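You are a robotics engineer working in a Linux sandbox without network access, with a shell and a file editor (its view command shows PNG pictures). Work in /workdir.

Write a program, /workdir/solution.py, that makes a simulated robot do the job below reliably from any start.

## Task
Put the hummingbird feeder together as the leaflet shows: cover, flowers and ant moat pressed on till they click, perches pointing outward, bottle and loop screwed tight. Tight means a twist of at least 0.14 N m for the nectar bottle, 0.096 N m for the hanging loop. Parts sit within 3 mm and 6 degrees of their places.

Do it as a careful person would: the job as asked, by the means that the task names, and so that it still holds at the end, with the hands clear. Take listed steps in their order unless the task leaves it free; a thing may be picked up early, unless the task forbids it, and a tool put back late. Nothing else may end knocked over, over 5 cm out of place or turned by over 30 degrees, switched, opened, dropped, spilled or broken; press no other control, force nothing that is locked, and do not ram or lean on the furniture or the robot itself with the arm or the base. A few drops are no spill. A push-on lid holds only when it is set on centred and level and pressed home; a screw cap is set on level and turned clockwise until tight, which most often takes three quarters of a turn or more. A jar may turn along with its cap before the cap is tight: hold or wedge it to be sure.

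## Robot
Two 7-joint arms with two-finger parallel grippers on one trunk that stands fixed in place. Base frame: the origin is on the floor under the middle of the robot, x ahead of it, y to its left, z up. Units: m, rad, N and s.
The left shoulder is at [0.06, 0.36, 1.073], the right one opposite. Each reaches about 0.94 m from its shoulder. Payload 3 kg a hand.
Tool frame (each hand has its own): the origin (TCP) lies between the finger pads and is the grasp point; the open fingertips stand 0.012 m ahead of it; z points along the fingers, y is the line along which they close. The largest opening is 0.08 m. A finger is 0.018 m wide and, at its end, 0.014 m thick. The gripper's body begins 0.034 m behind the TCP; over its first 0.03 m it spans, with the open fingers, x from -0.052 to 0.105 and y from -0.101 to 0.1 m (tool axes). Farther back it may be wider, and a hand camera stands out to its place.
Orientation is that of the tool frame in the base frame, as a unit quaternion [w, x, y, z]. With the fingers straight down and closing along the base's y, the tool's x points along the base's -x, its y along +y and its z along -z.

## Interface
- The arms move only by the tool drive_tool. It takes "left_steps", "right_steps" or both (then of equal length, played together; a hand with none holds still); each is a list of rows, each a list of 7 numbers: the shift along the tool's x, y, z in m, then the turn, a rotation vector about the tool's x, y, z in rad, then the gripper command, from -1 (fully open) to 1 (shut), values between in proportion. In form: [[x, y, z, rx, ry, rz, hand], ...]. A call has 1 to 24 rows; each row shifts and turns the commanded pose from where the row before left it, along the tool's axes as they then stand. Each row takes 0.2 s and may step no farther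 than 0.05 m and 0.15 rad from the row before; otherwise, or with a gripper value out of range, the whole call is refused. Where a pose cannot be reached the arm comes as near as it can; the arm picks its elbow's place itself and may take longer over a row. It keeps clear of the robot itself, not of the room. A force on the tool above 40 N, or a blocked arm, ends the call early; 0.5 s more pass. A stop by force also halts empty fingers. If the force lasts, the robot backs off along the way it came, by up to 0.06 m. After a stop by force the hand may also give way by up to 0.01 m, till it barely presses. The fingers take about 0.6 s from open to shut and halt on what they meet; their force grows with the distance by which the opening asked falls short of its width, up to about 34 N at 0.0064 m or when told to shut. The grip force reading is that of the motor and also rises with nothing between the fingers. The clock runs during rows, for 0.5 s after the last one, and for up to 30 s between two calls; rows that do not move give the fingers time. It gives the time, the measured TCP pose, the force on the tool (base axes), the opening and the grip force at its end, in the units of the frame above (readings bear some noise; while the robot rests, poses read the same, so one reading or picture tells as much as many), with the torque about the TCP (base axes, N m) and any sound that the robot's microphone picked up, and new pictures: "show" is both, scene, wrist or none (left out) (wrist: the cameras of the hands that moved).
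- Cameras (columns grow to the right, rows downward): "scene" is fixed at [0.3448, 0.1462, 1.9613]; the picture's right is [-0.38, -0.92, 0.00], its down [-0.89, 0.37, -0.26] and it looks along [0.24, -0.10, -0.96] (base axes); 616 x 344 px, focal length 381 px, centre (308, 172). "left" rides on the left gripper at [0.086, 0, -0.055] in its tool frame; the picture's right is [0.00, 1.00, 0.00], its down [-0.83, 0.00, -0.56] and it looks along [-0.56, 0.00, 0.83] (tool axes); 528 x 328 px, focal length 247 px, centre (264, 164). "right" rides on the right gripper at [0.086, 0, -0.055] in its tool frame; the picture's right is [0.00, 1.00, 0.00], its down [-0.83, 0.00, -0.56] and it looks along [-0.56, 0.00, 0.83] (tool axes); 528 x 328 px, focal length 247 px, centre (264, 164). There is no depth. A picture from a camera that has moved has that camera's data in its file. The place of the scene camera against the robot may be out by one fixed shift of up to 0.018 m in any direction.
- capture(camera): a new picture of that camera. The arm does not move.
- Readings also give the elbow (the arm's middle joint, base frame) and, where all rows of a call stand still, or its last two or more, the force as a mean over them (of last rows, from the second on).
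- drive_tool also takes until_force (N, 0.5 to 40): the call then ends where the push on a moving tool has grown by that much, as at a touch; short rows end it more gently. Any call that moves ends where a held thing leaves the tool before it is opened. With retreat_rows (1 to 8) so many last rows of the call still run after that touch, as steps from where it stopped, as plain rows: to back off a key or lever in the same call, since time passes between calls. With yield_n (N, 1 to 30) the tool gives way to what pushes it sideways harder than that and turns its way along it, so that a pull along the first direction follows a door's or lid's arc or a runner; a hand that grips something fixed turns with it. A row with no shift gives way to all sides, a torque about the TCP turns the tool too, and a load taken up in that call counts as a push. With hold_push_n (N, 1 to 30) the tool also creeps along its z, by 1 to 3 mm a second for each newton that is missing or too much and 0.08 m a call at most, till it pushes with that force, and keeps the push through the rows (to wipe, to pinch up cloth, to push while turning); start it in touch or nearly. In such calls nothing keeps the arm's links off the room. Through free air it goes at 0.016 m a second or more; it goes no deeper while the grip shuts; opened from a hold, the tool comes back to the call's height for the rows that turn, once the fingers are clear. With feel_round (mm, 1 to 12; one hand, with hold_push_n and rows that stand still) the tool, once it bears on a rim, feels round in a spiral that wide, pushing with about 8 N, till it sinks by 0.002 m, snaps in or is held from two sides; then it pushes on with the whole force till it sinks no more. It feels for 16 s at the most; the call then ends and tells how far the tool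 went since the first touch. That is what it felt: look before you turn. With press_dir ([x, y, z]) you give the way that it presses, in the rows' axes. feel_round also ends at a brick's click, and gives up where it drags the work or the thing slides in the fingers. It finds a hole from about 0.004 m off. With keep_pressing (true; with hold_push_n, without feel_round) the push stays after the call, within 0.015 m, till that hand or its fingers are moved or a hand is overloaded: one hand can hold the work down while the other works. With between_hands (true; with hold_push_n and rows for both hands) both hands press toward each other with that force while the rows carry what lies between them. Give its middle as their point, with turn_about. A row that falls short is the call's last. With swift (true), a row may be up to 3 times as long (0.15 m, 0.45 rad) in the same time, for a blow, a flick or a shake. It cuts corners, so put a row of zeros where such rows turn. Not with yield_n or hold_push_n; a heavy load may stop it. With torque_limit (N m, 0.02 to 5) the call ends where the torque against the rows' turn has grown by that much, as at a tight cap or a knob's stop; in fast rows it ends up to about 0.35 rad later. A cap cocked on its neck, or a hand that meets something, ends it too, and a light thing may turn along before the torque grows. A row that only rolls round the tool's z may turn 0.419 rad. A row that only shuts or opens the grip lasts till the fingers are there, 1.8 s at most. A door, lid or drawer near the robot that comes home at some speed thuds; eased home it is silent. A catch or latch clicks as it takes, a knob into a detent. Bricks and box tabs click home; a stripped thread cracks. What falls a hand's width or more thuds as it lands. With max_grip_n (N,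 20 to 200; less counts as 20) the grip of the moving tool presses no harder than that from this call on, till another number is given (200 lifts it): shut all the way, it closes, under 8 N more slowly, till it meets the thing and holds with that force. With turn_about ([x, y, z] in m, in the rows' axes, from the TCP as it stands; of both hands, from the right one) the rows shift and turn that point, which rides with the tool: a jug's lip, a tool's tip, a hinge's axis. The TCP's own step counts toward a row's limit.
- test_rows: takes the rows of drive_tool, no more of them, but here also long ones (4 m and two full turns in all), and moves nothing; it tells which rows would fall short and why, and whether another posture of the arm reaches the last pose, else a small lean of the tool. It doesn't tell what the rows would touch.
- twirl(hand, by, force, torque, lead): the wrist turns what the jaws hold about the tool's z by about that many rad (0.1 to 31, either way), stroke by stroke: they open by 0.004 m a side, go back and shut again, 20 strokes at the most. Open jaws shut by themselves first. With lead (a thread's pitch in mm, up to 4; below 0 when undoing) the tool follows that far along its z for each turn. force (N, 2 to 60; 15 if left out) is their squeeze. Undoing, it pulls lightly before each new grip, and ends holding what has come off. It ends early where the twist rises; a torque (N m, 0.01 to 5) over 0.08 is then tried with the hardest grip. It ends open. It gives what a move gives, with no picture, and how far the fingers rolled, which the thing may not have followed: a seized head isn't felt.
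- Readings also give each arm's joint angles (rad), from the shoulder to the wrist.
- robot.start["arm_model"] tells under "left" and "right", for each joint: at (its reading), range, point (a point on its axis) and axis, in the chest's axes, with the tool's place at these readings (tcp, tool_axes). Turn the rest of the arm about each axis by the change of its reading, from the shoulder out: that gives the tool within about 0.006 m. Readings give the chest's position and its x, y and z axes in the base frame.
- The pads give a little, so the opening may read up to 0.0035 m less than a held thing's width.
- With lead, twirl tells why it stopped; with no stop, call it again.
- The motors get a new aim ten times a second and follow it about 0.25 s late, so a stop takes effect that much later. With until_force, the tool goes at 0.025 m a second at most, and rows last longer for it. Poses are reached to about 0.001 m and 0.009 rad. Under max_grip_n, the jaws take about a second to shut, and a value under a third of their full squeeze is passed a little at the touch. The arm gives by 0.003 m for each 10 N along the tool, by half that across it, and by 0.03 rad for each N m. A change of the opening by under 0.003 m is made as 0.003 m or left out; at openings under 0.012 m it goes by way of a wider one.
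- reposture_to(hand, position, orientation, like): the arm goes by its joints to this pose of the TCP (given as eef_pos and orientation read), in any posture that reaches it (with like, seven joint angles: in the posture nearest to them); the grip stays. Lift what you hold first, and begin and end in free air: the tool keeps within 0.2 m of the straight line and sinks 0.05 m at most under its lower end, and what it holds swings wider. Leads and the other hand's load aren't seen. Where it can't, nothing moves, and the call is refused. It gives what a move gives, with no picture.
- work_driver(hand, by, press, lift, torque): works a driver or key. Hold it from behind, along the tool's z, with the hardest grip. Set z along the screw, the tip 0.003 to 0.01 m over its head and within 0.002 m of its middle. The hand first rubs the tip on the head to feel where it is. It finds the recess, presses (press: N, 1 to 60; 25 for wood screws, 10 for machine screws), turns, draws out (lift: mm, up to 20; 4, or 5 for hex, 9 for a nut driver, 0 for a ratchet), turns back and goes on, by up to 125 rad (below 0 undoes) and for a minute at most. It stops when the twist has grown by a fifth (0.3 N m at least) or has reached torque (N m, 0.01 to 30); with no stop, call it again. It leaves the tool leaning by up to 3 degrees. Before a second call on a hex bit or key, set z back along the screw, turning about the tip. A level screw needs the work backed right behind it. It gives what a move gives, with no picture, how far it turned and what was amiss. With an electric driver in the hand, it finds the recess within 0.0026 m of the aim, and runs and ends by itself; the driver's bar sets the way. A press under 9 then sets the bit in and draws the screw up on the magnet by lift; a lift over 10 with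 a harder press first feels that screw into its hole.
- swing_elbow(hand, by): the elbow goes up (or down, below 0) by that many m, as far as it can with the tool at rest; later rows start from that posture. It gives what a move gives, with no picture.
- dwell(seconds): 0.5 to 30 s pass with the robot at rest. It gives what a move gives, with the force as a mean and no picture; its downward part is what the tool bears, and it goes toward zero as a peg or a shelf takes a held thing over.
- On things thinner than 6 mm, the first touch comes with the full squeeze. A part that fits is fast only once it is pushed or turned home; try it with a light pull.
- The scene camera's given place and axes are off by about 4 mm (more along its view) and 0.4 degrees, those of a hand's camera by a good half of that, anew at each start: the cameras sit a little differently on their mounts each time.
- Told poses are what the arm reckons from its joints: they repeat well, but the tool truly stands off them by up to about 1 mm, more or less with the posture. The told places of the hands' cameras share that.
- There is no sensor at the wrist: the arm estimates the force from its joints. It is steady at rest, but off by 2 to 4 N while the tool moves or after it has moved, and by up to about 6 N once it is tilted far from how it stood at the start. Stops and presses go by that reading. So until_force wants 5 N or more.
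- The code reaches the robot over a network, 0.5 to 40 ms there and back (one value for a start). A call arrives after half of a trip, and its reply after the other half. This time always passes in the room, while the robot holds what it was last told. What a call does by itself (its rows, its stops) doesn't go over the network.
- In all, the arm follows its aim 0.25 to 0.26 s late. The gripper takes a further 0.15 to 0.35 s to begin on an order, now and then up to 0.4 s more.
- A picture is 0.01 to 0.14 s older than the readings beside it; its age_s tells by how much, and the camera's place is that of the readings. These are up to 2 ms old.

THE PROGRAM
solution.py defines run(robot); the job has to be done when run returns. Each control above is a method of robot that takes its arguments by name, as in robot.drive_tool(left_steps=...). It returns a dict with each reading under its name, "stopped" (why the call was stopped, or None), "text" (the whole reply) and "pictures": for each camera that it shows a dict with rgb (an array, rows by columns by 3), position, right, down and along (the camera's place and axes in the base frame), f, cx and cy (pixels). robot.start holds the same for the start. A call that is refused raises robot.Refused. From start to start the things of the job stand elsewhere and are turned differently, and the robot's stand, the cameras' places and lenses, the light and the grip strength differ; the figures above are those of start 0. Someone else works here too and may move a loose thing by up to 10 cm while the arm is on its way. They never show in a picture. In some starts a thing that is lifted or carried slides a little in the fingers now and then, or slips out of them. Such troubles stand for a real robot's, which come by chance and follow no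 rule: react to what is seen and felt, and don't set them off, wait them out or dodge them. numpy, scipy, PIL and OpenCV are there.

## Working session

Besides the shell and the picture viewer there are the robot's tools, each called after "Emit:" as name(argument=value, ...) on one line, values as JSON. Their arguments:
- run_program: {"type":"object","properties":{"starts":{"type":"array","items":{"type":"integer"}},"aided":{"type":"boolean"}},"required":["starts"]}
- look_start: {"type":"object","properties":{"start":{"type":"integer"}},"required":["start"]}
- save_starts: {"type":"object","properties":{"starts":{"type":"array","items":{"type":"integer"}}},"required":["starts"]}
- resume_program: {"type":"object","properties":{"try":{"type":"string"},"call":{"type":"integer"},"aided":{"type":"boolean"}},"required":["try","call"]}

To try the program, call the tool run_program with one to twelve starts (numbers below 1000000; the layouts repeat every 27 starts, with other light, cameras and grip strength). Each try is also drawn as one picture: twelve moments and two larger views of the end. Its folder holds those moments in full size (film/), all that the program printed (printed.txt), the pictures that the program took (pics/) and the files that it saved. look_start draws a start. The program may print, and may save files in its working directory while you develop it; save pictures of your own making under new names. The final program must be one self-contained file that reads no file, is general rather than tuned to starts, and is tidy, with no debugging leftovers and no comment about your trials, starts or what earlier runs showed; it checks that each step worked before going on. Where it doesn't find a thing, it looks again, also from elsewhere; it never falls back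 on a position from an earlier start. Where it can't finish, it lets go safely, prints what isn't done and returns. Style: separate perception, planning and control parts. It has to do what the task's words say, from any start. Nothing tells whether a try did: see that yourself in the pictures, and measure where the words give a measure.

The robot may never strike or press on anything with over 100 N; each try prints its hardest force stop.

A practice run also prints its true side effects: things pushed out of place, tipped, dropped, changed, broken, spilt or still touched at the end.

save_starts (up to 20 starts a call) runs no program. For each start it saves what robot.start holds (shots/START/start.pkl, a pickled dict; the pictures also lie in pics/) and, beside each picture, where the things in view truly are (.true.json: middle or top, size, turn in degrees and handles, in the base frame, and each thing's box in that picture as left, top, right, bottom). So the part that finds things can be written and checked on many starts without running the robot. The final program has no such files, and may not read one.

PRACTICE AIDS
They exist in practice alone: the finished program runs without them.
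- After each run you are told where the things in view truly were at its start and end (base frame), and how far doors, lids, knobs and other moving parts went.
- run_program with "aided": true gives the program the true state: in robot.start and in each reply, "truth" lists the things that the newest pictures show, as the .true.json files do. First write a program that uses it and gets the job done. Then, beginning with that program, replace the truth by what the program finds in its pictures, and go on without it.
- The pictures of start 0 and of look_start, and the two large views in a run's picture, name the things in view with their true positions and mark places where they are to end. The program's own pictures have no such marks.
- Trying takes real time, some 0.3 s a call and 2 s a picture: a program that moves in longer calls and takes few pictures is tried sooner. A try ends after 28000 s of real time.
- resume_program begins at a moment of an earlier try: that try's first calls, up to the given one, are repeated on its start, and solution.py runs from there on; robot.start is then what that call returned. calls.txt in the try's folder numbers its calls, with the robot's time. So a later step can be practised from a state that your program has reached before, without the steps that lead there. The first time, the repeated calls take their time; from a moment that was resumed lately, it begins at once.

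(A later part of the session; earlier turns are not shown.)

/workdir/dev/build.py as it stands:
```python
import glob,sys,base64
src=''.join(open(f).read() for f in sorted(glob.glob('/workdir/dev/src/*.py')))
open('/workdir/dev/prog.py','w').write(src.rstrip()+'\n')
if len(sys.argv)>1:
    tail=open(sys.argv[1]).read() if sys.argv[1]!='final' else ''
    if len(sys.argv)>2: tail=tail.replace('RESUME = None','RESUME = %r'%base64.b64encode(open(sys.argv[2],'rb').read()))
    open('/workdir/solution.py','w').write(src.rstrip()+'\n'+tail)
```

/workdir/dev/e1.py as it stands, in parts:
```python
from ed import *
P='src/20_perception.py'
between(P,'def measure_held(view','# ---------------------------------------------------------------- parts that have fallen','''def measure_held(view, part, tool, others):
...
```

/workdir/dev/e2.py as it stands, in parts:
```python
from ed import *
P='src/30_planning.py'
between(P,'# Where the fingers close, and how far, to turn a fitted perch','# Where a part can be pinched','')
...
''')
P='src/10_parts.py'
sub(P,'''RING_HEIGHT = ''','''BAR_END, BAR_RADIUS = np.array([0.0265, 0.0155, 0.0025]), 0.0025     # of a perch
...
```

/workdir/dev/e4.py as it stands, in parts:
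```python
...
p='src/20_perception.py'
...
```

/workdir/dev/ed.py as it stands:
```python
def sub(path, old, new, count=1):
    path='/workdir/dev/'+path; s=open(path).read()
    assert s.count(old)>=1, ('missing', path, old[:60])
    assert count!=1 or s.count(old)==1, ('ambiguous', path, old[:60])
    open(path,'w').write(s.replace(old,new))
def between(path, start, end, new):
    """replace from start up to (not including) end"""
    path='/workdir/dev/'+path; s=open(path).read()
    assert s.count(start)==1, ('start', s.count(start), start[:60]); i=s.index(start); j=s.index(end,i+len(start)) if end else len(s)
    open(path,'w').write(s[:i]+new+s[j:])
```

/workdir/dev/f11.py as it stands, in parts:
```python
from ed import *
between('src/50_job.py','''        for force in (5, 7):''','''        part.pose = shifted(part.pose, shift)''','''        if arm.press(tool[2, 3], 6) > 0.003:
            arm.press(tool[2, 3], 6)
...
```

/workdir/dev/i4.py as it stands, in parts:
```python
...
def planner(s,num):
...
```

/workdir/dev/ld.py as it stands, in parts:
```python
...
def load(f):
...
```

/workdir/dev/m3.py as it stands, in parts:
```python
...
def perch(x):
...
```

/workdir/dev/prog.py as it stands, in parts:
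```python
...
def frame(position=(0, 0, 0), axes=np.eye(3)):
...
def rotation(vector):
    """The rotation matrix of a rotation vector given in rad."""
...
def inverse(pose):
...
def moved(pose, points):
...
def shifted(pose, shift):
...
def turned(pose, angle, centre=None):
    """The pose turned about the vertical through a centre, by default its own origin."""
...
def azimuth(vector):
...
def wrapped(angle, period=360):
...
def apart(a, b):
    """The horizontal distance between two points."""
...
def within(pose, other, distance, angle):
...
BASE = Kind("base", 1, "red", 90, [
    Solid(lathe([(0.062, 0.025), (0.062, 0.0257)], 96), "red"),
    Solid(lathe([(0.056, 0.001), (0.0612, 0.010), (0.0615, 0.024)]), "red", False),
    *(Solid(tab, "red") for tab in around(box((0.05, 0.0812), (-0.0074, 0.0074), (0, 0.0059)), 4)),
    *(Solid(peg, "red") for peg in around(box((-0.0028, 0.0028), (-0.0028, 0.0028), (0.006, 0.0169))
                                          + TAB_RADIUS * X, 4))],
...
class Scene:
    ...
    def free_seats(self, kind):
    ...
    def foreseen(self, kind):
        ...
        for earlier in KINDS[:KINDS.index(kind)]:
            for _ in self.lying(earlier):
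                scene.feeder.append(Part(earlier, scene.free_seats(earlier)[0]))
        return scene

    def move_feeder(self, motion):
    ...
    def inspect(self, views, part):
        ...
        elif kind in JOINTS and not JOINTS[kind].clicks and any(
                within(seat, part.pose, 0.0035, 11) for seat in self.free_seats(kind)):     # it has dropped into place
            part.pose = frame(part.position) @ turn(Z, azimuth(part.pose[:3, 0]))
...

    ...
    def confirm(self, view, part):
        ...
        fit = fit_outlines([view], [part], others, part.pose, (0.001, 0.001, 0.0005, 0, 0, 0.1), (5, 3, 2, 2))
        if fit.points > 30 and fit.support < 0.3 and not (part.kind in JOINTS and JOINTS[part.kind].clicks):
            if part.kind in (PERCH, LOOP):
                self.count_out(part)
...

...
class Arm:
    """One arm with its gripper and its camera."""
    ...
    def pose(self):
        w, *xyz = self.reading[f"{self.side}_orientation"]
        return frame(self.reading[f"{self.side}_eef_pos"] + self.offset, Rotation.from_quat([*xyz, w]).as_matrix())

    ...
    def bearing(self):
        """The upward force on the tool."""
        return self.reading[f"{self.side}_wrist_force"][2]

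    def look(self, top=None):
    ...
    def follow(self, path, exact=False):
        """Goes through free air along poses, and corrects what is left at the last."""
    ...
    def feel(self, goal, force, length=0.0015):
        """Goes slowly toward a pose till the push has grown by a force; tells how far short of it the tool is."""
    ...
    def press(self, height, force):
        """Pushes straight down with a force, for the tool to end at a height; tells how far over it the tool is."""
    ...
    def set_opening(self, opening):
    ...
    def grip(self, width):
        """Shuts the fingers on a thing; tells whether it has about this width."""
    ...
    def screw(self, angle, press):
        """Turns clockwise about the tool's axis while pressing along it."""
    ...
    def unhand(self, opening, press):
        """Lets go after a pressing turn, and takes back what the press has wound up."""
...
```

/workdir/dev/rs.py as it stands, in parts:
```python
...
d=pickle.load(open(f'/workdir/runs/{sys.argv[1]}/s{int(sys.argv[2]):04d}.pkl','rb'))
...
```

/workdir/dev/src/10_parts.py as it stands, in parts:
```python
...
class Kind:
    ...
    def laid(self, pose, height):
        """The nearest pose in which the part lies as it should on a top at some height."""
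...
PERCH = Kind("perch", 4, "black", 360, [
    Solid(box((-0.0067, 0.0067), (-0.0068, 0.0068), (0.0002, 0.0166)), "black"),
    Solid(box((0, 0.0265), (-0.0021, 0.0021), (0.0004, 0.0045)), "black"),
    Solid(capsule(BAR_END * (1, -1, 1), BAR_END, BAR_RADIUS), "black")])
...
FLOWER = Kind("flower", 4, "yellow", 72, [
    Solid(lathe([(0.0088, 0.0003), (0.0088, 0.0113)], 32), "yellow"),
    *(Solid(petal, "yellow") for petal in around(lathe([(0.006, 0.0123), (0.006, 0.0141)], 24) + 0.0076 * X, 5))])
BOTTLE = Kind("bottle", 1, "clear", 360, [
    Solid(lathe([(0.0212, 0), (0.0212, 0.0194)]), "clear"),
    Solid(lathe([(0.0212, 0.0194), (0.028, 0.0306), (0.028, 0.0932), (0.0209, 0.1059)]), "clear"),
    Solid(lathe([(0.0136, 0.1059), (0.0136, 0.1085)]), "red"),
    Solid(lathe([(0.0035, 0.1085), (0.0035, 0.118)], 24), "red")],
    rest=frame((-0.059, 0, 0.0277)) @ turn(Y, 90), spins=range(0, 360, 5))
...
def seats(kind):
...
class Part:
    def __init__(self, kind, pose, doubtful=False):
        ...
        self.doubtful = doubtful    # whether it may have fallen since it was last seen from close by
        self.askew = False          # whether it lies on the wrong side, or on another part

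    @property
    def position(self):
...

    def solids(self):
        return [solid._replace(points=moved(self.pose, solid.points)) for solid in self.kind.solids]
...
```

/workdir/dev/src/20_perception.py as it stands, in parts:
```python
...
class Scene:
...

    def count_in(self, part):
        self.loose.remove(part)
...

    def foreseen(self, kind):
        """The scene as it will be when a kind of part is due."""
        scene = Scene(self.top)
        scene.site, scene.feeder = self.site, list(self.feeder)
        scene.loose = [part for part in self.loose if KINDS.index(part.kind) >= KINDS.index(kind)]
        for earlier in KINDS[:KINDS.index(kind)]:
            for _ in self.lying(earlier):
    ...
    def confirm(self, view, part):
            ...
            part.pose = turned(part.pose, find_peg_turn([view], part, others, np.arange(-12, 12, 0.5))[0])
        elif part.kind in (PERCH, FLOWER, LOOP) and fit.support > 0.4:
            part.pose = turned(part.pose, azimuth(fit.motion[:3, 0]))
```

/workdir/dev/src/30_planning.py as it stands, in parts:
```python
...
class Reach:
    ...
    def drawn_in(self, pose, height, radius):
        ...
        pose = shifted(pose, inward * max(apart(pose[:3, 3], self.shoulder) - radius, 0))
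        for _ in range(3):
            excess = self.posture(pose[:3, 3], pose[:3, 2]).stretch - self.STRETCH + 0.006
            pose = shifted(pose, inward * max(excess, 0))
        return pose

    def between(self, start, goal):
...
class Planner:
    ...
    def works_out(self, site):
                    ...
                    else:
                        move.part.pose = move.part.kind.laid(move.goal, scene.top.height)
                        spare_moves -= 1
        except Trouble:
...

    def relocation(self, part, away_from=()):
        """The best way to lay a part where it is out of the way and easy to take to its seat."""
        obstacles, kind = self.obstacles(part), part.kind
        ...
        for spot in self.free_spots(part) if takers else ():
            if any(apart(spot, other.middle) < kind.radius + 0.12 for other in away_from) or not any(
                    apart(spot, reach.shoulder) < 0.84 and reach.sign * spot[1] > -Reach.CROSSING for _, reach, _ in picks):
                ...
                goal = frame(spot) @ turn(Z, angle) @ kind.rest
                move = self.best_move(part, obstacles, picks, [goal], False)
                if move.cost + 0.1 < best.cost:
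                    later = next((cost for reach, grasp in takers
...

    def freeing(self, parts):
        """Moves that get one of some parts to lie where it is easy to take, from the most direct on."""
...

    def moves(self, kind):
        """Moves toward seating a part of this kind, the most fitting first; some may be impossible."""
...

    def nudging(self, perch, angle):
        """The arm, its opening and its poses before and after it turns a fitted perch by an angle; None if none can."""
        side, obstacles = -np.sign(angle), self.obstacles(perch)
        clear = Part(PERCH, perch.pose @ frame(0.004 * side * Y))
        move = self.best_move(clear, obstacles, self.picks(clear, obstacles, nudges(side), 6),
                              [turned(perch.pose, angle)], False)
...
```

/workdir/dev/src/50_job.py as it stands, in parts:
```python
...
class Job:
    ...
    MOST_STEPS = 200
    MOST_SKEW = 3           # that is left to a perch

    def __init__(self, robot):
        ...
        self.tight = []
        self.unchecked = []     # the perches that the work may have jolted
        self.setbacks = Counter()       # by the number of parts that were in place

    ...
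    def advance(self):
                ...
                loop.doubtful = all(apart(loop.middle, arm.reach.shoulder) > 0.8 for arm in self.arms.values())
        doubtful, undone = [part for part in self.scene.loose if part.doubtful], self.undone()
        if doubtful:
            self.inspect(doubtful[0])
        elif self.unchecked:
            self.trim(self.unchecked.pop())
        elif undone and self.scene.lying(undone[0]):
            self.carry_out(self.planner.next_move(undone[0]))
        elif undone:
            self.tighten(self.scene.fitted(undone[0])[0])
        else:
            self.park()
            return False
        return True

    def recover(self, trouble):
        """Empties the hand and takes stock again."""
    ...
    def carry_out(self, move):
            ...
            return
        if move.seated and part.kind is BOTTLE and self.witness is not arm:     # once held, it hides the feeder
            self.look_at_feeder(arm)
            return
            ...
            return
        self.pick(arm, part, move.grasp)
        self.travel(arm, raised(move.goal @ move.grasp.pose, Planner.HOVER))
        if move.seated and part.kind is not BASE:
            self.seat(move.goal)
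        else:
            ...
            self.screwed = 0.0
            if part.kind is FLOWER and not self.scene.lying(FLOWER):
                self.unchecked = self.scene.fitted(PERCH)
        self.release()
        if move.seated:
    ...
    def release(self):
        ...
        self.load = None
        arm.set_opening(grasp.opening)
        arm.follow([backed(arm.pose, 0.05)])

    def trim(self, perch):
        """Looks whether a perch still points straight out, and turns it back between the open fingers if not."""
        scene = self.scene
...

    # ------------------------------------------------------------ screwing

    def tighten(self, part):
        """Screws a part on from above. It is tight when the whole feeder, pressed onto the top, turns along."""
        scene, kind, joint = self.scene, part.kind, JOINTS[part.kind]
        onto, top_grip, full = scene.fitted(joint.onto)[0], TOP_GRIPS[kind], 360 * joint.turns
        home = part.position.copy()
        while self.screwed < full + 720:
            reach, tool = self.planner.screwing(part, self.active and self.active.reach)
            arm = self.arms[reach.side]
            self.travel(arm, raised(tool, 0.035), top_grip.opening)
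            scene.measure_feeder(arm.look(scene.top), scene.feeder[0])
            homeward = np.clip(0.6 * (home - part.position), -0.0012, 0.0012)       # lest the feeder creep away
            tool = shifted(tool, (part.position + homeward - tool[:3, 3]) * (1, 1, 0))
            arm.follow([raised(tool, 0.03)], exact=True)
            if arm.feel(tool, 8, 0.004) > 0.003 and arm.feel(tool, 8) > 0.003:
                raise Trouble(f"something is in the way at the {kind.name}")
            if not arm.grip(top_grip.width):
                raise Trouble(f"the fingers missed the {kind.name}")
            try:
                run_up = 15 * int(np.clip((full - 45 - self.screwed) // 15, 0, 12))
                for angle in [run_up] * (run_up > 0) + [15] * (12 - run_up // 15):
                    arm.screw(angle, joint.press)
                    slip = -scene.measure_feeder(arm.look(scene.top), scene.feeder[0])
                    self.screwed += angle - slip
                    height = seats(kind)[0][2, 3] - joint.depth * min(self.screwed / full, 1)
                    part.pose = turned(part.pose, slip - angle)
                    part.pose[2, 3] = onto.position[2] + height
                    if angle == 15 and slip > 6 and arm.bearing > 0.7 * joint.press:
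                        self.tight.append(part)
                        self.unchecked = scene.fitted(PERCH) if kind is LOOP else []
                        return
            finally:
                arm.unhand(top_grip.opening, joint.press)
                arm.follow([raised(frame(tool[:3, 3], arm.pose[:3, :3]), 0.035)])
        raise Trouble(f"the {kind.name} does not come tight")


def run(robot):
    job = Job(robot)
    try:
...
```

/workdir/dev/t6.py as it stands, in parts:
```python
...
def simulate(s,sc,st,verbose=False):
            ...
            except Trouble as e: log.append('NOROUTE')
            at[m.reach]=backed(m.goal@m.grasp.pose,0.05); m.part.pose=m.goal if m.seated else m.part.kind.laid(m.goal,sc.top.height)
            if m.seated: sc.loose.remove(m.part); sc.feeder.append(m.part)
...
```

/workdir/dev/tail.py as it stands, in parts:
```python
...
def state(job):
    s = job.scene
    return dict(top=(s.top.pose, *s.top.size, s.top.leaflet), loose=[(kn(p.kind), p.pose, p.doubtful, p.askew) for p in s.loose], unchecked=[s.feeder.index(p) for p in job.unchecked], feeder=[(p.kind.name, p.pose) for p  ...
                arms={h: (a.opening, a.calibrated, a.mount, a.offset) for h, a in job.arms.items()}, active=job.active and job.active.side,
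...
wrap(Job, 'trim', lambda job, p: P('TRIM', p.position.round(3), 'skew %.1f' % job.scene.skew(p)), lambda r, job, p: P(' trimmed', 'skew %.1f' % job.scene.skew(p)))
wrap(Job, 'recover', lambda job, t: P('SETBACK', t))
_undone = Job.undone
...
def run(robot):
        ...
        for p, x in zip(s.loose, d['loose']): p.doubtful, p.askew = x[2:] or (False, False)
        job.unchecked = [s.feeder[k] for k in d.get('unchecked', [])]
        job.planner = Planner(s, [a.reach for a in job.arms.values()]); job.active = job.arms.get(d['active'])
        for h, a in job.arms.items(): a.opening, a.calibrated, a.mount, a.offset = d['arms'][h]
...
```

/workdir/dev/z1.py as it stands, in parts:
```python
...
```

```bash
cd /workdir/dev; cat > e3.py <<'E'
from ed import *
P='src/10_parts.py'
sub(P,'''on the wrong side, or on another part
''','''on the wrong side, or on another part
        self.past = []              # the poses that it has been moved from
''')
P='src/20_perception.py'
sub(P,'''    def foreseen(self, kind):
        """The scene as it will be when a kind of part is due."""
        scene = Scene(self.top)
        scene.site, scene.feeder = self.site, list(self.feeder)
        scene.loose = [part for part in self.loose if KINDS.index(part.kind) >= KINDS.index(kind)]
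''','''    def without(self, parts):
        scene = Scene(self.top)
        scene.site, scene.feeder, scene.loose = self.site, list(self.feeder), [part for part in self.loose if part not in parts]
        return scene

    def foreseen(self, kind):
        """The scene as it will be when a kind of part is due."""
        scene = self.without([part for part in self.loose if KINDS.index(part.kind) < KINDS.index(kind)])
''')
sub(P,'''    def count_in(self, part):''','''    def stands_diagonally(self):
        """Whether the feeder's tabs point about toward the corners of the top, where the arms get at every perch."""
        return abs(wrapped(azimuth(self.feeder[0].pose[:3, 0]) - azimuth(self.top.pose[:3, 0]) + 48, 90)) < 12

    def count_in(self, part):''')
sub(P,'''        elif part.kind in (PERCH, FLOWER, LOOP) and fit.support > 0.4:
            part.pose = turned(part.pose, azimuth(fit.motion[:3, 0]))
''','''        elif part.kind in (PERCH, FLOWER, LOOP) and fit.support > 0.4:
            play = (moved(fit.motion, part.position) - part.position) * (X + Y) * (part.kind is PERCH)
            part.pose = shifted(turned(part.pose, azimuth(fit.motion[:3, 0])), play)
''')
P='src/30_planning.py'
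sub(P,'''                        move.part.pose = move.part.kind.laid(move.goal, scene.top.height)
''','''                        move.part.past.append(move.part.pose)
                        move.part.pose = move.part.kind.laid(move.goal, scene.top.height)
''')
sub(P,'''    def relocation(self, part, away_from=()):
        """The best way to lay a part where it is out of the way and easy to take to its seat."""''','''    def relocation(self, part, keep_out=()):
        """The best way to lay a part anew, outside some circles, where it is easy to take to its seat."""''')
sub(P,'''if any(apart(spot, other.middle) < kind.radius + 0.12 for other in away_from) or not any(''','''if any(apart(spot, centre) < kind.radius + radius for centre, radius in keep_out) or not any(''')
sub(P,'''                move = self.best_move(part, obstacles, picks, [goal], False)
                if move.cost + 0.1 < best.cost:''','''                move = self.best_move(part, obstacles, picks, [goal], False)
                if move.cost + 0.1 < best.cost and not part.has_lain(goal):''')
between(P,'    def freeing(self, parts):','    def moves(self','''    def laying(self, part):
        return self.righting(part) if part.askew else self.relocation(part)

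    def clearing(self, part):
        """Moves of the other parts that keep a part from being picked, or from being laid anywhere."""
        others = sorted((other for other in self.scene.loose if other is not part and not other.askew),
                        key=lambda other: apart(other.middle, part.middle))
        for group in [*([other] for other in others), [other for other in others if other.kind.radius < 0.04]]:
            move = Planner(self.scene.without(group), self.reaches).laying(part)
            if move.cost < math.inf:
                keep_out = [(part.middle, 0.12), (moved(move.goal, part.kind.middle), part.kind.radius + 0.03)]
                yield from (self.relocation(other, keep_out) for other in group if len(group) == 1 or any(
                    apart(other.middle, centre) < other.kind.radius + radius for centre, radius in keep_out))

    def freeing(self, parts):
        """Moves that get one of some parts to lie where it is easy to take, from the most direct on."""
        yield from map(self.laying, parts)
        for part in parts:
            yield from self.clearing(part)
            if not self.picks(part, self.obstacles(part), pinches(part) if part.askew else grasps(part.kind), 1):
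                yield self.dragging(part)
                yield self.righting(part)

''')
sub('src/10_parts.py','''    def solids(self):''','''    def has_lain(self, pose):
        """Whether the part lies, or has lain before, about like this."""
        def footing(some):
            return self.kind.laid(some, 0) @ inverse(self.kind.rest)

        return any(apart(footing(old)[:3, 3], footing(pose)[:3, 3]) < 0.02 and abs(wrapped(
            azimuth(footing(old)[:3, 0]) - azimuth(footing(pose)[:3, 0]), self.kind.symmetry or 1)) < 15
            for old in [self.pose, *self.past])

    def solids(self):''')
P='src/50_job.py'
sub(P,'''    MOST_SKEW = 3           # that is left to a perch''','''    MOST_SKEW = 2.5         # that is left to a perch''')
sub(P,'''        self.unchecked = []     # the perches that the work may have jolted
''','''        self.trimmed = []       # the perches that have been seen to since the feeder was last touched
''')
between(P,'''        doubtful, undone = [part''','''    def recover(self''','''        doubtful, undone = [part for part in self.scene.loose if part.doubtful], self.undone()
        if doubtful:
            self.inspect(doubtful[0])
        elif undone and self.scene.lying(undone[0]):
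            self.carry_out(self.planner.next_move(undone[0]))
        elif undone:
            self.tighten(self.scene.fitted(undone[0])[0])
        elif jolted := [perch for perch in self.scene.fitted(PERCH) if perch not in self.trimmed]:
            self.trim(jolted[0])
        else:
            self.park()
            return False
        return True

''')
sub(P,'''        if move.seated and part.kind is BOTTLE and self.witness is not arm:     # once held, it hides the feeder
''','''        if move.seated and part.kind in (BOTTLE, MOAT, LOOP) and self.witness is not arm:   # held, they hide the feeder
''')
sub(P,'''        self.pick(arm, part, move.grasp)
        self.travel(arm, raised(move.goal @ move.grasp.pose, Planner.HOVER))
''','''        self.pick(arm, part, move.grasp)
        self.travel(arm, raised(move.goal @ move.grasp.pose, Planner.HOVER))
        self.witness, self.trimmed = None, []
''')
sub(P,'''            if part.kind is FLOWER and not self.scene.lying(FLOWER):
                self.unchecked = self.scene.fitted(PERCH)
''','''        else:
            part.past.append(expected)
''')
sub(P,'''        for _ in range(3):
            view = arm.look(self.scene.top)
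            self.check_load(view)''','''        for _ in range(3):
            if part.kind is LOOP:       # from higher up, more of the moat shows beside the fingers
                arm.follow([raised(arm.pose, 0.027)])
            view = arm.look(self.scene.top)
            self.check_load(view)''')
sub(P,'''        arm.set_opening(grasp.opening)
        arm.follow([backed(arm.pose, 0.05)])

''','''        arm.set_opening(grasp.opening)
        clear = raised(arm.pose, 0.008)     # level fingers would brush the part below
        arm.follow([clear, clear, backed(clear, 0.045)])

''')
between(P,'    def trim(self, perch):',None,'''    # ------------------------------------------------------------ screwing

    def tighten(self, part):
        """Screws a part on from above, half a turn at a time."""
        kind, joint, home = part.kind, JOINTS[part.kind], part.position.copy()
        while self.screwed < 360 * (joint.turns + 2):
            arm, tool = self.grip_from_above(part, home)
            try:
                if self.half_turn(arm, part):
                    return
            finally:
                arm.unhand(TOP_GRIPS[kind].opening, joint.press)
                arm.follow([raised(frame(tool[:3, 3], arm.pose[:3, :3]), 0.035)])
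        raise Trouble(f"the {kind.name} does not come tight")

    def grip_from_above(self, part, home):
        """Grips a standing part, a little toward its home lest the feeder creep away; gives the arm and its pose."""
        scene, top_grip = self.scene, TOP_GRIPS[part.kind]
        reach, tool = self.planner.screwing(part, self.active and self.active.reach)
        arm = self.arms[reach.side]
        self.travel(arm, raised(tool, 0.035), top_grip.opening)
        view = arm.look(scene.top)
        scene.measure_feeder(view, scene.feeder[0])
        if part.kind is LOOP and not self.screwed:
            scene.confirm(view, part)
        homeward = np.clip(0.6 * (home - part.position), -0.0012, 0.0012)
        tool = shifted(tool, (part.position + homeward - tool[:3, 3]) * (X + Y))
        arm.follow([raised(tool, 0.03)], exact=True)
        if arm.feel(tool, 8, 0.004) > 0.003 and arm.feel(tool, 8) > 0.003:
            raise Trouble(f"something is in the way at the {part.kind.name}")
        if not arm.grip(top_grip.width):
            raise Trouble(f"the fingers missed the {part.kind.name}")
        return arm, tool

    def half_turn(self, arm, part):
        """Turns the gripped part; tells whether it is tight, as it is when the feeder turns along under the press."""
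        scene, joint = self.scene, JOINTS[part.kind]
        top, full = scene.fitted(joint.onto)[0].position[2] + seats(part.kind)[0][2, 3], 360 * joint.turns
        run_up = 15 * int(np.clip((full - 45 - self.screwed) // 15, 0, 12))
        for angle in [run_up] * (run_up > 0) + [15] * (12 - run_up // 15):
            arm.screw(angle, joint.press)
            slip = -scene.measure_feeder(arm.look(scene.top), scene.feeder[0])
            self.screwed += angle - slip
            part.pose = turned(part.pose, slip - angle)
            part.pose[2, 3] = top - joint.depth * min(self.screwed / full, 1)
            if angle == 15 and slip > 6 and arm.bearing > 0.7 * joint.press:
                self.tight.append(part)
                if part.kind is not LOOP or scene.stands_diagonally():
                    return True
        return False

    # ------------------------------------------------------------ the last touch

    def trim(self, perch):
        """Looks whether a perch, which has some play on its peg, still points straight out; nudges it till it does."""
        scene, shortfalls, way = self.scene, Counter(), None        # of the nudges so far, by their way
        reach, outlook = self.planner.outlook(perch, self.active and self.active.reach)
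        for tries_left in reversed(range(7)):
            scene.confirm(*self.look_from(self.arms[reach.side], [outlook]), perch)
            skew = scene.skew(perch)
            shortfalls[way] -= skew
            way = -np.sign(skew)
            if abs(skew) < self.MOST_SKEW or not tries_left or not self.nudge(perch, way, shortfalls[way] - skew):
                break
        self.trimmed.append(perch)

    def nudge(self, perch, way, angle):
        """Turns a perch with a fingertip against the end of its bar; tells whether an arm gets there."""
        if not (nudging := self.planner.nudging(perch, way, angle)):
            return False
        reach, opening, start, end = nudging
        arm, self.trimmed = self.arms[reach.side], []
        if not arm.calibrated:
            self.calibrate(arm)
        self.travel(arm, backed(start, Planner.STANDOFF), opening)
        self.approach(arm, start, perch)
        arm.play(arm.steps([end], 0.001))
        arm.follow([start, start, backed(start, Planner.STANDOFF)])
        perch.pose = turned(perch.pose, -self.scene.skew(perch))
        return True


def run(robot):
    job = Job(robot)
    try:
        job.assemble()
    except Trouble as trouble:
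        undone = ", ".join(kind.name for kind in job.undone())
        print(f"Giving up: {trouble}. Not done: {undone or 'the last check of the perches'}.")
        try:
            job.let_go()
        except Trouble as further:
            print(f"The hands are not clear: {further}.")
    else:
        crooked = any(abs(job.scene.skew(perch)) > 6 for perch in job.scene.fitted(PERCH))
        print("Not done: a perch does not point straight out." if crooked else "The feeder is put together.")
''')
P='src/30_planning.py'
sub(P,'''    def nudging(self, perch, angle):
        """The arm, its opening and its poses before and after it turns a fitted perch by an angle; None if none can."""
        side, obstacles = -np.sign(angle), self.obstacles(perch)
        clear = Part(PERCH, perch.pose @ frame(0.004 * side * Y))
        move = self.best_move(clear, obstacles, self.picks(clear, obstacles, nudges(side), 6),''','''    def nudging(self, perch, way, angle):
        """The arm, its opening and its poses before and after it pushes a fitted perch round; None if no arm can."""
        clear, obstacles = Part(PERCH, perch.pose @ frame(-0.004 * way * Y)), self.obstacles(perch)
        move = self.best_move(clear, obstacles, self.picks(clear, obstacles, nudges(-way), 6),''')
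# dev tail
P='tail.py'
sub(P,"unchecked=[s.feeder.index(p) for p in job.unchecked], ","")
sub(P,"        job.unchecked = [s.feeder[k] for k in d.get('unchecked', [])]\n","")
sub(P,"wrap(Job, 'recover'","wrap(Job, 'nudge', None, lambda r, job, p, way, a: P('  nudge', r, '%.1f' % a, job.active and job.active.side, job.active and job.active.opening))\nwrap(Job, 'recover'")
sub('t6.py',"at[m.reach]=backed(m.goal@m.grasp.pose,0.05); ","at[m.reach]=backed(m.goal@m.grasp.pose,0.05); m.part.past.append(m.part.pose); ")
E
python e3.py; python build.py; cat rs.py; OMP_NUM_THREADS=1 timeout 500 python z1.py 042_start2 33 base;  OMP_NUM_THREADS=1 timeout 500 python z1.py 042_start2 106 base
```

```text
"""usage: rs.py RUN STATE key=value... builds solution.py to resume with a changed state"""
import sys,pickle,os
d=pickle.load(open(f'/workdir/runs/{sys.argv[1]}/s{int(sys.argv[2]):04d}.pkl','rb'))
for kv in sys.argv[3:]:
    k,v=kv.split('=',1); d[k]=eval(v)
pickle.dump(d,open('/workdir/dev/resume.pkl','wb')); os.system('cd /workdir/dev; python build.py tail.py resume.pkl'); print('active',d['active'],'feeder',len(d['feeder']))
site [0.65093748 0.01940933 0.884     ]
crowd [('cover', array([0.66, 0.02, 0.89]))]
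shut []
inf cover [0.663 0.018 0.892] None False False
0.24767335699050874 loop [ 0.808 -0.165  0.893] right [ 0.725 -0.372] False
site [0.65093748 0.01940933 0.884     ]
crowd [('cover', array([0.67, 0.02, 0.89]))]
shut []
inf cover [0.668 0.021 0.892] None False False
0.33669904508065607 loop [ 0.809 -0.165  0.893] right [ 0.63  -0.411] FalseTraceback (most recent call last):
  File "/workdir/dev/z1.py", line 7, in <module>
    for i,m in enumerate(pl.moves(kind)):
               ~~~~~~~~~^^^^^^^^^^^^^^^^
  File "/workdir/dev/prog.py", line 1766, in moves
    yield from self.freeing(hindering or scene.lying(kind))
  File "/workdir/dev/prog.py", line 1752, in freeing
    yield from self.clearing(part)
  File "/workdir/dev/prog.py", line 1742, in clearing
    move = Planner(self.scene.without(group), self.reaches).laying(part)
  File "/workdir/dev/prog.py", line 1735, in laying
    return self.righting(part) if part.askew else self.relocation(part)
                                                  ~~~~~~~~~~~~~~~^^^^^^
  File "/workdir/dev/prog.py", line 1669, in relocation
    future = Planner(self.scene.foreseen(kind), self.reaches)
                     ~~~~~~~~~~~~~~~~~~~^^^^^^
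  File "/workdir/dev/prog.py", line 1064, in foreseen
    scene.feeder.append(Part(earlier, scene.free_seats(earlier)[0]))
                                      ~~~~~~~~~~~~~~~~~~~~~~~~~^^^
IndexError: list index out of range
Traceback (most recent call last):
  File "/workdir/dev/z1.py", line 7, in <module>
    for i,m in enumerate(pl.moves(kind)):
               ~~~~~~~~~^^^^^^^^^^^^^^^^
  File "/workdir/dev/prog.py", line 1766, in moves
    yield from self.freeing(hindering or scene.lying(kind))
  File "/workdir/dev/prog.py", line 1752, in freeing
    yield from self.clearing(part)
  File "/workdir/dev/prog.py", line 1742, in clearing
    move = Planner(self.scene.without(group), self.reaches).laying(part)
  File "/workdir/dev/prog.py", line 1735, in laying
    return self.righting(part) if part.askew else self.relocation(part)
                                                  ~~~~~~~~~~~~~~~^^^^^^
  File "/workdir/dev/prog.py", line 1669, in relocation
    future = Planner(self.scene.foreseen(kind), self.reaches)
                     ~~~~~~~~~~~~~~~~~~~^^^^^^
  File "/workdir/dev/prog.py", line 1064, in foreseen
    scene.feeder.append(Part(earlier, scene.free_seats(earlier)[0]))
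                                      ~~~~~~~~~~~~~~~~~~~~~~~~~^^^
IndexError: list index out of range
```

```bash
cd /workdir/dev; python - <<'E'
from ed import *
sub('src/20_perception.py','            for _ in self.lying(earlier):\n','            while len(scene.fitted(earlier)) < earlier.count:\n')
E
python build.py; time OMP_NUM_THREADS=1 timeout 500 python z1.py 042_start2 106 base; (OMP_NUM_THREADS=1 python t6.py $(seq 0 2 26) > /tmp/p1 2>&1 &) ; (OMP_NUM_THREADS=1 python t6.py $(seq 1 2 26) > /tmp/p2 2>&1 &); cat > z9.py <<'E'
from ld import *
import prog
F=prog.fit_outlines; fits=[]
def spy(*a,**k):
    f=F(*a,**k); fits.append(f); return f
prog.fit_outlines=spy
for d in sorted(glob.glob('/workdir/runs/04[12]_*')):
    for f in sorted(glob.glob(d+'/d*_feeder.pkl')):
        o,t=load(f); s,v,g=o[:3]
        if s.fitted(LOOP) and g.kind is BASE:
            s.measure_feeder(v,g); p=s.fitted(LOOP)[0]; fits.clear(); y=azimuth(p.pose[:3,0]); b=s.feeder[0].position.copy()
            try: s.confirm(v,p); r='ok'
            except Trouble as e: r=str(e)
            T=[x for x in t if 'loop' in x['name']]
            print(f[14:-11],r,['%.2f/%d'%(x.support,x.points) for x in fits],((s.feeder[0].position-b)*1e3).round(1),'dyaw %.1f'%wrapped(azimuth(p.pose[:3,0])-y),T and (T[0]['tilt'],round(wrapped(azimuth(p.pose[:3,0])-T[0]['yaw'],180),1),T[0]['centre'][2]))
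            break
E
OMP_NUM_THREADS=1 python z9.py
```

```text
site [0.65093748 0.01940933 0.884     ]
crowd [('cover', array([0.67, 0.02, 0.89]))]
shut []
inf cover [0.668 0.021 0.892] None False False
0.33669904508065607 loop [ 0.809 -0.165  0.893] right [ 0.63  -0.411] False
inf base [ 0.68  -0.262  0.895] None False False
inf bottle [ 0.838 -0.337  0.912] None False False
0.30422328740082766 perch [0.707 0.189 0.89 ] left [0.666 0.384] False
0.3 perch [0.588 0.211 0.89 ] left [0.666 0.384] False
0.0 flower [0.718 0.264 0.893] left [0.666 0.369] False
0.0 flower [0.654 0.311 0.893] left [0.666 0.369] False
041_start10/d0572 ok ['0.66/160', '0.64/148'] [-0.6 -0.6  0.1] dyaw -0.3 (0, -0.2, 1.074)
041_start14/d0584 ok ['0.65/156', '0.65/153'] [0.9 0.4 0.1] dyaw -1.8 (0, -1.7, 1.074)
041_start19/d0787 ok ['0.54/158', '0.59/138'] [ 0.7 -0.4  0.2] dyaw 0.2 (0, -0.1, 1.074)
041_start20/d0572 ok ['0.62/152', '0.72/144'] [ 1.1 -0.3  0. ] dyaw -1.3 (0, -1.2, 1.074)
041_start21/d0522 ok ['0.51/159', '0.53/154'] [ 0.2 -1.6  0.2] dyaw 0.1 (0, -1.2, 1.074)
041_start22/d0516 ok ['0.67/163', '0.66/148'] [-0.9 -0.1  0.1] dyaw -0.2 (0, 0.5, 1.074)
041_start24/d0516 ok ['0.76/167', '0.67/155'] [-1.1 -0.6  0.1] dyaw -1.6 (0, -0.2, 1.074)
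041_start25/d0618 ok ['0.39/161', '0.70/162'] [-0.4 -0.7  0.2] dyaw -1.0 (0, -1.2, 1.074)
041_start26/d0523 ok ['0.53/156', '0.65/169'] [ 0.5 -0.1  0. ] dyaw -0.1 (0, 0.3, 1.074)
041_start7/d0496 ok ['0.64/162', '0.71/167'] [-0.9 -0.1  0.1] dyaw -0.3 (0, -0.1, 1.074)
042_start0/d0441 ok ['0.62/161', '0.69/150'] [ 0.6 -0.8  0. ] dyaw -1.6 (0, 1.4, 1.074)
042_start1/d0548 ok ['0.66/162', '0.64/148'] [-0.8  0.   0.1] dyaw -0.1 (0, -0.2, 1.074)
042_start11/d0566 ok ['0.61/160', '0.69/165'] [-0.  -0.2  0. ] dyaw -1.1 (0, -0.1, 1.074)
042_start17/d0761 ok ['0.59/154', '0.72/148'] [0.9 0.1 0.2] dyaw 0.7 (0, -0.9, 1.074)
042_start26/d0506 ok ['0.60/159', '0.60/144'] [-0.7  0.1  0. ] dyaw 0.0 (0, -0.9, 1.074)
042_start3/d0528 ok ['0.73/155', '0.64/137'] [0.7 0.1 0.2] dyaw -0.2 (0, -1.5, 1.074)
042_start4/d0600 ok ['0.63/170', '0.69/153'] [ 0.7 -0.6  0. ] dyaw 1.7 (0, 0.0, 1.074)
042_start5/d0647 the loop is not seen in its place ['0.60/155', '0.26/150'] [ 0.5 -0.4  0.1] dyaw 0.0 (7, -0.6, 1.07)
042_start6/d0704 ok ['0.60/161', '0.67/143'] [-0.5  0.2  0.2] dyaw -1.4 (0, 0.3, 1.074)
042_start8/d0518 ok ['0.52/161', '0.53/149'] [-0.3  0.7  0.2] dyaw 0.7 (0, -0.3, 1.074)
042_start9/d0540 ok ['0.73/160', '0.72/149'] [-0.4 -0.4  0.1] dyaw 0.3 (0, 0.4, 1.074)
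real	0m7.278s
user	0m7.111s
sys	0m0.059s
```

```bash
cd /workdir/dev; python - <<'E'
from ed import *
P='src/30_planning.py'
between(P,'    def clearing(self, part):','    def moves(self','''    def can_pick(self, part):
        return bool(self.picks(part, self.obstacles(part), pinches(part) if part.askew else grasps(part.kind), 1))

    def clearing(self, part):
        """Moves of the other parts that keep a part from being picked, or from being laid anywhere."""
        others = sorted((other for other in self.scene.loose if other is not part and not other.askew),
                        key=lambda other: apart(other.middle, part.middle))
        for group in [*([other] for other in others), [other for other in others if other.kind.radius < 0.04]]:
            move = Planner(self.scene.without(group), self.reaches).laying(part)
            if move.cost < math.inf:
                circles = [(moved(move.goal, part.kind.middle), part.kind.radius + 0.03), (part.middle, 0.12)]
                needed = circles[:1] if self.can_pick(part) else circles
                yield from (self.relocation(other, circles) for other in group if len(group) == 1 or any(
                    apart(other.middle, centre) < other.kind.radius + radius for centre, radius in needed))

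    def freeing(self, parts):
        """Moves that get one of some parts to lie where it is easy to take, from the most direct on."""
        yield from map(self.laying, parts)
        for part in parts:
            yield from self.clearing(part)
            if not self.can_pick(part):
                yield self.dragging(part)
                yield self.righting(part)

''')
sub('src/20_perception.py','''        if fit.points > 30 and fit.support < 0.3 and not (part.kind in JOINTS and JOINTS[part.kind].clicks):
''','''        clicked = part.kind in JOINTS and JOINTS[part.kind].clicks
        if fit.points > 30 and fit.support < (0.38 if part.kind is LOOP else 0.3) and not clicked:
''')
E
python build.py; cat > z9.py <<'E'
from ld import *
import prog
F=prog.fit_outlines; fits=[]
def spy(*a,**k):
    f=F(*a,**k); fits.append(f); return f
prog.fit_outlines=spy
for d in sorted(glob.glob('/workdir/runs/04[12]_*')):
    out=[]
    for f in sorted(glob.glob(d+'/d0[4-9]*_feeder.pkl')):
        o,t=load(f); s,v,g=o[:3]
        if s.fitted(LOOP) and g.kind is BASE:
            p=s.fitted(LOOP)[0]; tip=np.vstack(v.fingers[:2]).mean(0)
            if not (apart(tip,p.position)<0.01 and tip[2]-p.position[2]>0.05): continue
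            s.measure_feeder(v,g); fits.clear(); y=azimuth(p.pose[:3,0])
            try: s.confirm(v,p); r=''
            except Trouble as e: r='!'
            T=[x for x in t if 'loop' in x['name']]
            out.append('%s%.2f %.2f(%.0f>%.0f)'%(r,fits[0].support,fits[-1].support,wrapped(y-T[0]['yaw'],180),wrapped(azimuth(p.pose[:3,0])-T[0]['yaw'],180)) if T else r+'gone')
    print(d[14:],*out)
E
OMP_NUM_THREADS=1 python z9.py; cat /tmp/p1 /tmp/p2
```

```text
041_start10 0.66 0.64(0>-0) 0.67 0.66(-1>0) 0.65 0.65(-0>0) 0.64 0.64(-0>1) 0.69 0.63(-1>-0) 0.66 0.63(-1>2) 0.67 0.62(-1>1)
041_start14 0.65 0.65(0>-2) 0.66 0.62(-1>-1) 0.66 0.64(-1>-1) 0.63 0.61(-1>0) 0.68 0.58(-2>-1) 0.68 0.60(-1>-1) 0.63 0.54(-2>-1)
041_start17
041_start19 0.54 0.59(-0>-0) 0.47 0.56(-0>-1) 0.53 0.56(-1>1) 0.51 0.51(-1>-1) 0.53 0.54(-1>-0) 0.55 0.52(-0>1) 0.53 0.55(-2>0)
041_start20 0.62 0.72(0>-1) 0.64 0.71(-1>-0) 0.65 0.70(-1>-2) 0.57 0.62(-0>-1) 0.67 0.61(-0>-2) 0.64 0.62(-0>-2) 0.56 0.62(-2>-1)
041_start21 0.51 0.53(-1>-1) 0.55 0.51(-2>1) 0.48 0.52(-1>-1) 0.52 0.50(-1>-2) 0.51 0.51(-1>-1) 0.57 0.50(-1>-1) 0.52 0.49(-1>-1)
041_start22 0.67 0.66(1>1) 0.66 0.65(-0>2) 0.66 0.64(-0>0) 0.66 0.63(-1>1) 0.68 0.56(-1>-1) 0.68 0.56(-1>-1) 0.67 0.62(-1>0)
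041_start24 0.76 0.67(1>-0) 0.62 0.59(1>2) 0.63 0.52(-0>2) 0.63 0.51(-0>2) 0.61 0.51(-1>2) 0.63 0.50(-0>2) 0.70 0.51(-0>2)
041_start25 0.39 0.70(-0>-1) 0.64 0.65(-1>-0) 0.58 0.67(-0>-1) 0.55 0.63(-0>0) 0.62 0.61(0>-0) 0.54 0.61(1>0) 0.63 0.60(-0>-1)
041_start26 0.53 0.65(0>0) 0.60 0.63(1>1) 0.64 0.64(-0>-1) 0.59 0.58(-0>0) 0.56 0.50(0>-0) 0.60 0.50(0>-0) 0.60 0.47(-1>-0)
041_start5
041_start7 0.64 0.71(0>-0) 0.68 0.70(-1>1) 0.69 0.65(0>0) 0.67 0.66(-0>1) 0.68 0.62(-1>0) 0.70 0.62(-1>-1) 0.66 0.66(-1>2)
042_start0 0.62 0.69(3>1) 0.55 0.68(2>0) 0.56 0.62(-1>-1) 0.51 0.65(-0>2) 0.51 0.62(-1>1) 0.53 0.60(-2>1) 0.57 0.59(-1>-0)
042_start1 0.66 0.64(-0>-0) 0.73 0.67(-1>-0) 0.71 0.64(-1>-0) 0.72 0.61(-1>-0) 0.62 0.60(-1>-1) 0.68 0.60(-0>0) 0.66 0.63(-1>-0)
042_start11 0.61 0.69(1>-0) 0.49 0.63(-0>0) 0.59 0.65(-0>1) 0.62 0.54(-0>-1) 0.54 0.54(-1>-1) 0.60 0.57(-0>-0) 0.48 0.53(-2>-1)
042_start17 0.59 0.72(-2>-1) 0.70 0.62(-2>-0) 0.62 0.59(-1>-1) 0.62 0.64(-1>-1) 0.58 0.56(-1>-1) 0.56 0.60(-1>-1) 0.56 0.58(-1>0)
042_start2
042_start26 0.60 0.60(-1>-1) 0.57 0.62(-0>1) 0.60 0.61(-0>-1) 0.64 0.60(0>1) 0.59 0.63(-1>-1) 0.56 0.62(-1>-1) 0.56 0.55(-0>0)
042_start3 0.73 0.64(-1>-1) 0.72 0.64(-1>-1) 0.72 0.69(-1>0) 0.71 0.62(-0>-0) 0.74 0.58(-2>-1) 0.67 0.65(-1>-0) 0.72 0.64(-1>0)
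042_start4 0.63 0.69(-2>0) 0.61 0.64(1>-1) 0.59 0.63(-1>-1) 0.63 0.58(-0>-0) 0.60 0.61(-0>-1) 0.62 0.59(-1>-0) 0.61 0.59(-1>-1)
042_start5 !0.60 0.26(-1>-1)
042_start6 0.60 0.67(2>0) 0.60 0.63(2>-2) 0.59 0.64(0>-0) 0.60 0.60(0>-0) 0.59 0.66(0>-1) 0.60 0.63(1>0) 0.73 0.62(-0>-1)
042_start8 0.52 0.53(-1>-0) 0.53 0.50(0>-2) 0.59 0.42(0>0) 0.52 0.48(1>3) 0.52 0.51(1>0) 0.59 0.50(1>-1) 0.56 0.50(0>3)
042_start9 0.73 0.72(0>0) 0.70 0.70(-0>-0) 0.73 0.65(-1>1) 0.70 0.66(-1>-1) 0.69 0.54(-1>-1) 0.70 0.62(-1>-0) 0.69 0.62(-1>1)
0 [ 0.66 -0.07] ['l', 'r'] Rcov~0.0 Rbas>0.0 Lper>0.6 Lper>0.7 HOLE Rper>0.8 Lper>1.9 Rcov>0.0 Lflo>0.7 Lflo>1.0 Lflo>1.0 Rflo>1.5 Rbot>1.7 Rmoa>0.6 Rloo>1.7 | 31s 6.0
2 [0.66 0.02] ['l', 'r'] Rcov~0.0 Rbas>0.0 Lper>0.6 Rper>0.6 Lper>0.9 Lper>0.9 HOLE Rcov>0.0 Lflo>0.7 Lflo>0.7 Lflo>0.9 Rflo>1.0 Rbot~0.5 Rbot>0.0 Rmoa~1.6 Rmoa>0.0 Rloo>2.1 | 23s 3.2
4 [ 0.7  -0.01] ['l', 'r'] Rcov~0.4 Rmoa~0.0 Rbas>1.3 Lper>0.9 Lper>1.0 Lper>1.5 Lper~0.7 Lper>1.5 HOLE Rcov>0.0 Lflo>0.7 Lflo>0.9 HOLE Lflo>0.9 Lflo>1.0 Rbot~0.3 Rbot>0.0 Rmoa>0.1 Rloo~2.3 Rloo>1.3 | 34s 3.6
6 [ 0.6  -0.06] ['l', 'r'] Rcov~0.0 Rbas>0.0 Lper>0.9 Lper>0.9 Rper>2.1 HOLE Rper>2.7 HOLE Rcov>0.0 Lflo>0.7 Lflo>0.7 Lflo>1.0 Lflo>1.1 Rbot>0.1 Rmoa>0.0 Rloo>1.7 | 41s 8.6
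8 [ 0.57 -0.09] ['l', 'r'] Rcov~0.0 Rmoa~0.1 Rbas>0.0 Lper>0.6 Lper>0.7 Rper>1.9 HOLE Lper>2.0 Rcov>0.0 Lflo>0.8 Lflo>0.8 Lflo>1.0 Lflo>1.3 Rbot~2.9 Rbot>0.3 Rmoa>0.0 Rloo>1.5 | 40s 6.6
1 [ 0.6  -0.06] ['l', 'r'] Rcov~0.0 Rbas>0.0 Lper>0.6 Rper>0.6 Lper>0.6 HOLE Lper>0.9 Rcov>0.0 Lflo>0.7 Lflo>0.7 Lflo>1.0 Lflo>1.1 Rbot~1.0 Rbot>0.1 Rmoa>0.3 Rloo>1.8 | 29s 4.8
3 [ 0.65 -0.06] ['l', 'r'] Rcov~0.0 Rflo~0.0 HOLE Rflo~0.0 Rbas>0.1 Rper>0.6 Lper>0.6 Lper>0.9 Rper>1.6 Rcov>0.0 Rflo>0.7 HOLE Rflo>0.7 Lflo>1.0 Lflo>1.0 Rbot>0.5 Rmoa>0.0 Rloo~0.0 Rloo>1.3 | 34s 5.5
5 [ 0.72 -0.3 ] ['r'] Rloo~2.0 Rbas>0.0 Rper>1.8 HOLE Lper~0.3 Rper>0.6 HOLE Lper~1.2 Rper>0.6 HOLE Lper~0.0 Rper>0.6 Rcov>0.0 Rflo>0.8 Rflo>0.9 Rflo>1.3 Lflo~0.0 Rflo>0.7 Rbot~0.6 Rbot>0.0 Rmoa>0.0 Rloo>1.3 | 34s 5.2
7 [ 0.62 -0.09] ['l', 'r'] Rcov~0.0 Rbas>0.0 Lper>0.6 Lper>0.7 HOLE Rper~1.0 Rper>0.6 Lper~0.9 Lper>1.2 Rcov>0.0 Lflo>0.7 Rflo>0.9 Lflo>1.1 Lflo>1.1 Rbot~0.3 Rbot>0.0 Rmoa>0.5 Rloo>1.8 | 39s 10.1
```

```bash
cd /workdir/dev; python - <<'E'
from ed import *
P='src/50_job.py'
sub('src/20_perception.py','(0.38 if part.kind is LOOP else 0.3)','(0.35 if part.kind is LOOP else 0.3)')
sub('src/20_perception.py','within(seat, part.pose, 0.0035, 11) for seat in self.free_seats(kind)):     # it has dropped into place','within(seat, part.pose, 0.0035 + JOINTS[kind].depth / 2, 11) for seat in self.free_seats(kind)):')
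sub(P,'''        while self.screwed < 360 * (joint.turns + 2):
            arm, tool = self.grip_from_above(part, home)
''','''        unconfirmed = kind is LOOP      # it is easily knocked off till its thread has taken
        while self.screwed < 360 * (joint.turns + 2):
            arm, tool = self.grip_from_above(part, home, unconfirmed)
            unconfirmed = False
''')
sub(P,'def grip_from_above(self, part, home):','def grip_from_above(self, part, home, unconfirmed):')
sub(P,'        if part.kind is LOOP and not self.screwed:\n','        if unconfirmed:\n')
E
python build.py; cat > smoke.py <<'E'
from st import *
import prog,sys
class Fake:
    class Refused(Exception): pass
    def __init__(s,st): s.start=st; s.r=dict(st); s.n=0; s.grip=0.006
    def drive_tool(s,**k):
        s.n+=1; r=s.r=dict(s.r); r['text']=''; r['stopped']=None
        for h in ('left','right'):
            if h+'_steps' in k:
                w,*x=r[h+'_orientation']; T=frame(r[h+'_eef_pos'],Rotation.from_quat([*x,w]).as_matrix())
                assert len(k[h+'_steps'])<=24
                for row in k[h+'_steps']: T=T@frame(row[:3],rotation(row[3:6])); r[h+'_width']=max((1-row[6])*0.04,s.grip)
                q=Rotation.from_matrix(T[:3,:3]).as_quat(); r[h+'_orientation']=[q[3],*q[:3]]; r[h+'_eef_pos']=T[:3,3].copy(); r[h+'_wrist_force']=[0,0,16]
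        return r
    def swing_elbow(s,**k): return s.r
    def reposture_to(s,**k): return s.r
run,n=sys.argv[1],int(sys.argv[2]); s,pl=state(run,n)
st=pickle.load(open(f'/workdir/shots/{int(run.split("start")[1])%27}/start.pkl','rb')); robot=Fake(st); job=Job(robot); job.scene,job.planner=s,Planner(s,[a.reach for a in job.arms.values()])
for a in job.arms.values(): a.calibrated=True
job.tight=s.fitted(BOTTLE); Arm.look=lambda a,t=None:None; true={}
def mf(s,v,g,held=()):
    if job.screwed>1050 and job.active.opening==0:
        b=s.feeder[0]; s.move_feeder(turned(b.pose,-13)@inverse(b.pose)); print('turned',azimuth(b.pose[:3,0])); return -13
    return 0
def cf(s,v,p):
    if p.kind is PERCH:
        true.setdefault(p,[7,-7,1,-6][len(true)%4]); p.pose=turned(p.pose,true[p]-s.skew(p)); print('confirm',p.position.round(2),true[p])
N=Job.nudge
def nudge(job,p,way,angle):
    r=N(job,p,way,angle); print(' nudge',r,way,angle,job.active.side,job.active.opening); true[p]+=(angle+way*4)*r; return r
Job.nudge=nudge; Scene.measure_feeder=mf; Scene.confirm=cf; Scene.measure=lambda *a:None; prog.measure_held=lambda v,p,t,o:p.pose
Job.recover=lambda j,t:(_ for _ in ()).throw(t)
if s.lying(LOOP):
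    G=Arm.grip
    def grip(a,w): robot.grip=w; return G(a,w)
    Arm.grip=grip
job.assemble(); print('done',robot.n)
E
ls ../runs/042_start4/s05*; OMP_NUM_THREADS=1 timeout 550 python smoke.py 042_start4 553
```

```text
../runs/042_start4/s0529.pkl
../runs/042_start4/s0553.pkl
../runs/042_start4/s0597.pkl
turned 62.81034750166198
turned 49.81034750166199
confirm [0.65 0.07 0.89] 7
 nudge True -1.0 -7.0 right 0.08
confirm [0.65 0.07 0.89] -4.0
 nudge True 1.0 4.0 left 0.001
confirm [0.65 0.07 0.89] 4.0
 nudge True -1.0 2.842170943040401e-14 right 0.08
confirm [0.65 0.07 0.89] 2.842170943040401e-14
confirm [ 0.66 -0.04  0.89] -7
 nudge True 1.0 7.000000000000028 left 0.001
confirm [ 0.66 -0.04  0.89] 4.000000000000028
 nudge True -1.0 -4.000000000000057 right 0.001
confirm [ 0.66 -0.04  0.89] -4.000000000000028
 nudge True 1.0 -2.842170943040401e-14 left 0.001
confirm [ 0.66 -0.04  0.89] -5.684341886080802e-14
confirm [0.65 0.07 0.89] 2.842170943040401e-14
confirm [ 0.77 -0.03  0.89] 1
confirm [0.76 0.07 0.89] -6
 nudge True 1.0 6.0 left 0.08
confirm [0.76 0.07 0.89] 4.0
 nudge True -1.0 -3.999999999999993 left 0.08
confirm [0.76 0.07 0.89] -3.999999999999993
 nudge True 1.0 0.0 left 0.08
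confirm [0.76 0.07 0.89] 7.105427357601002e-15
confirm [0.65 0.07 0.89] 2.842170943040401e-14
confirm [ 0.66 -0.04  0.89] -5.684341886080802e-14
confirm [ 0.77 -0.03  0.89] 1
done 163
```

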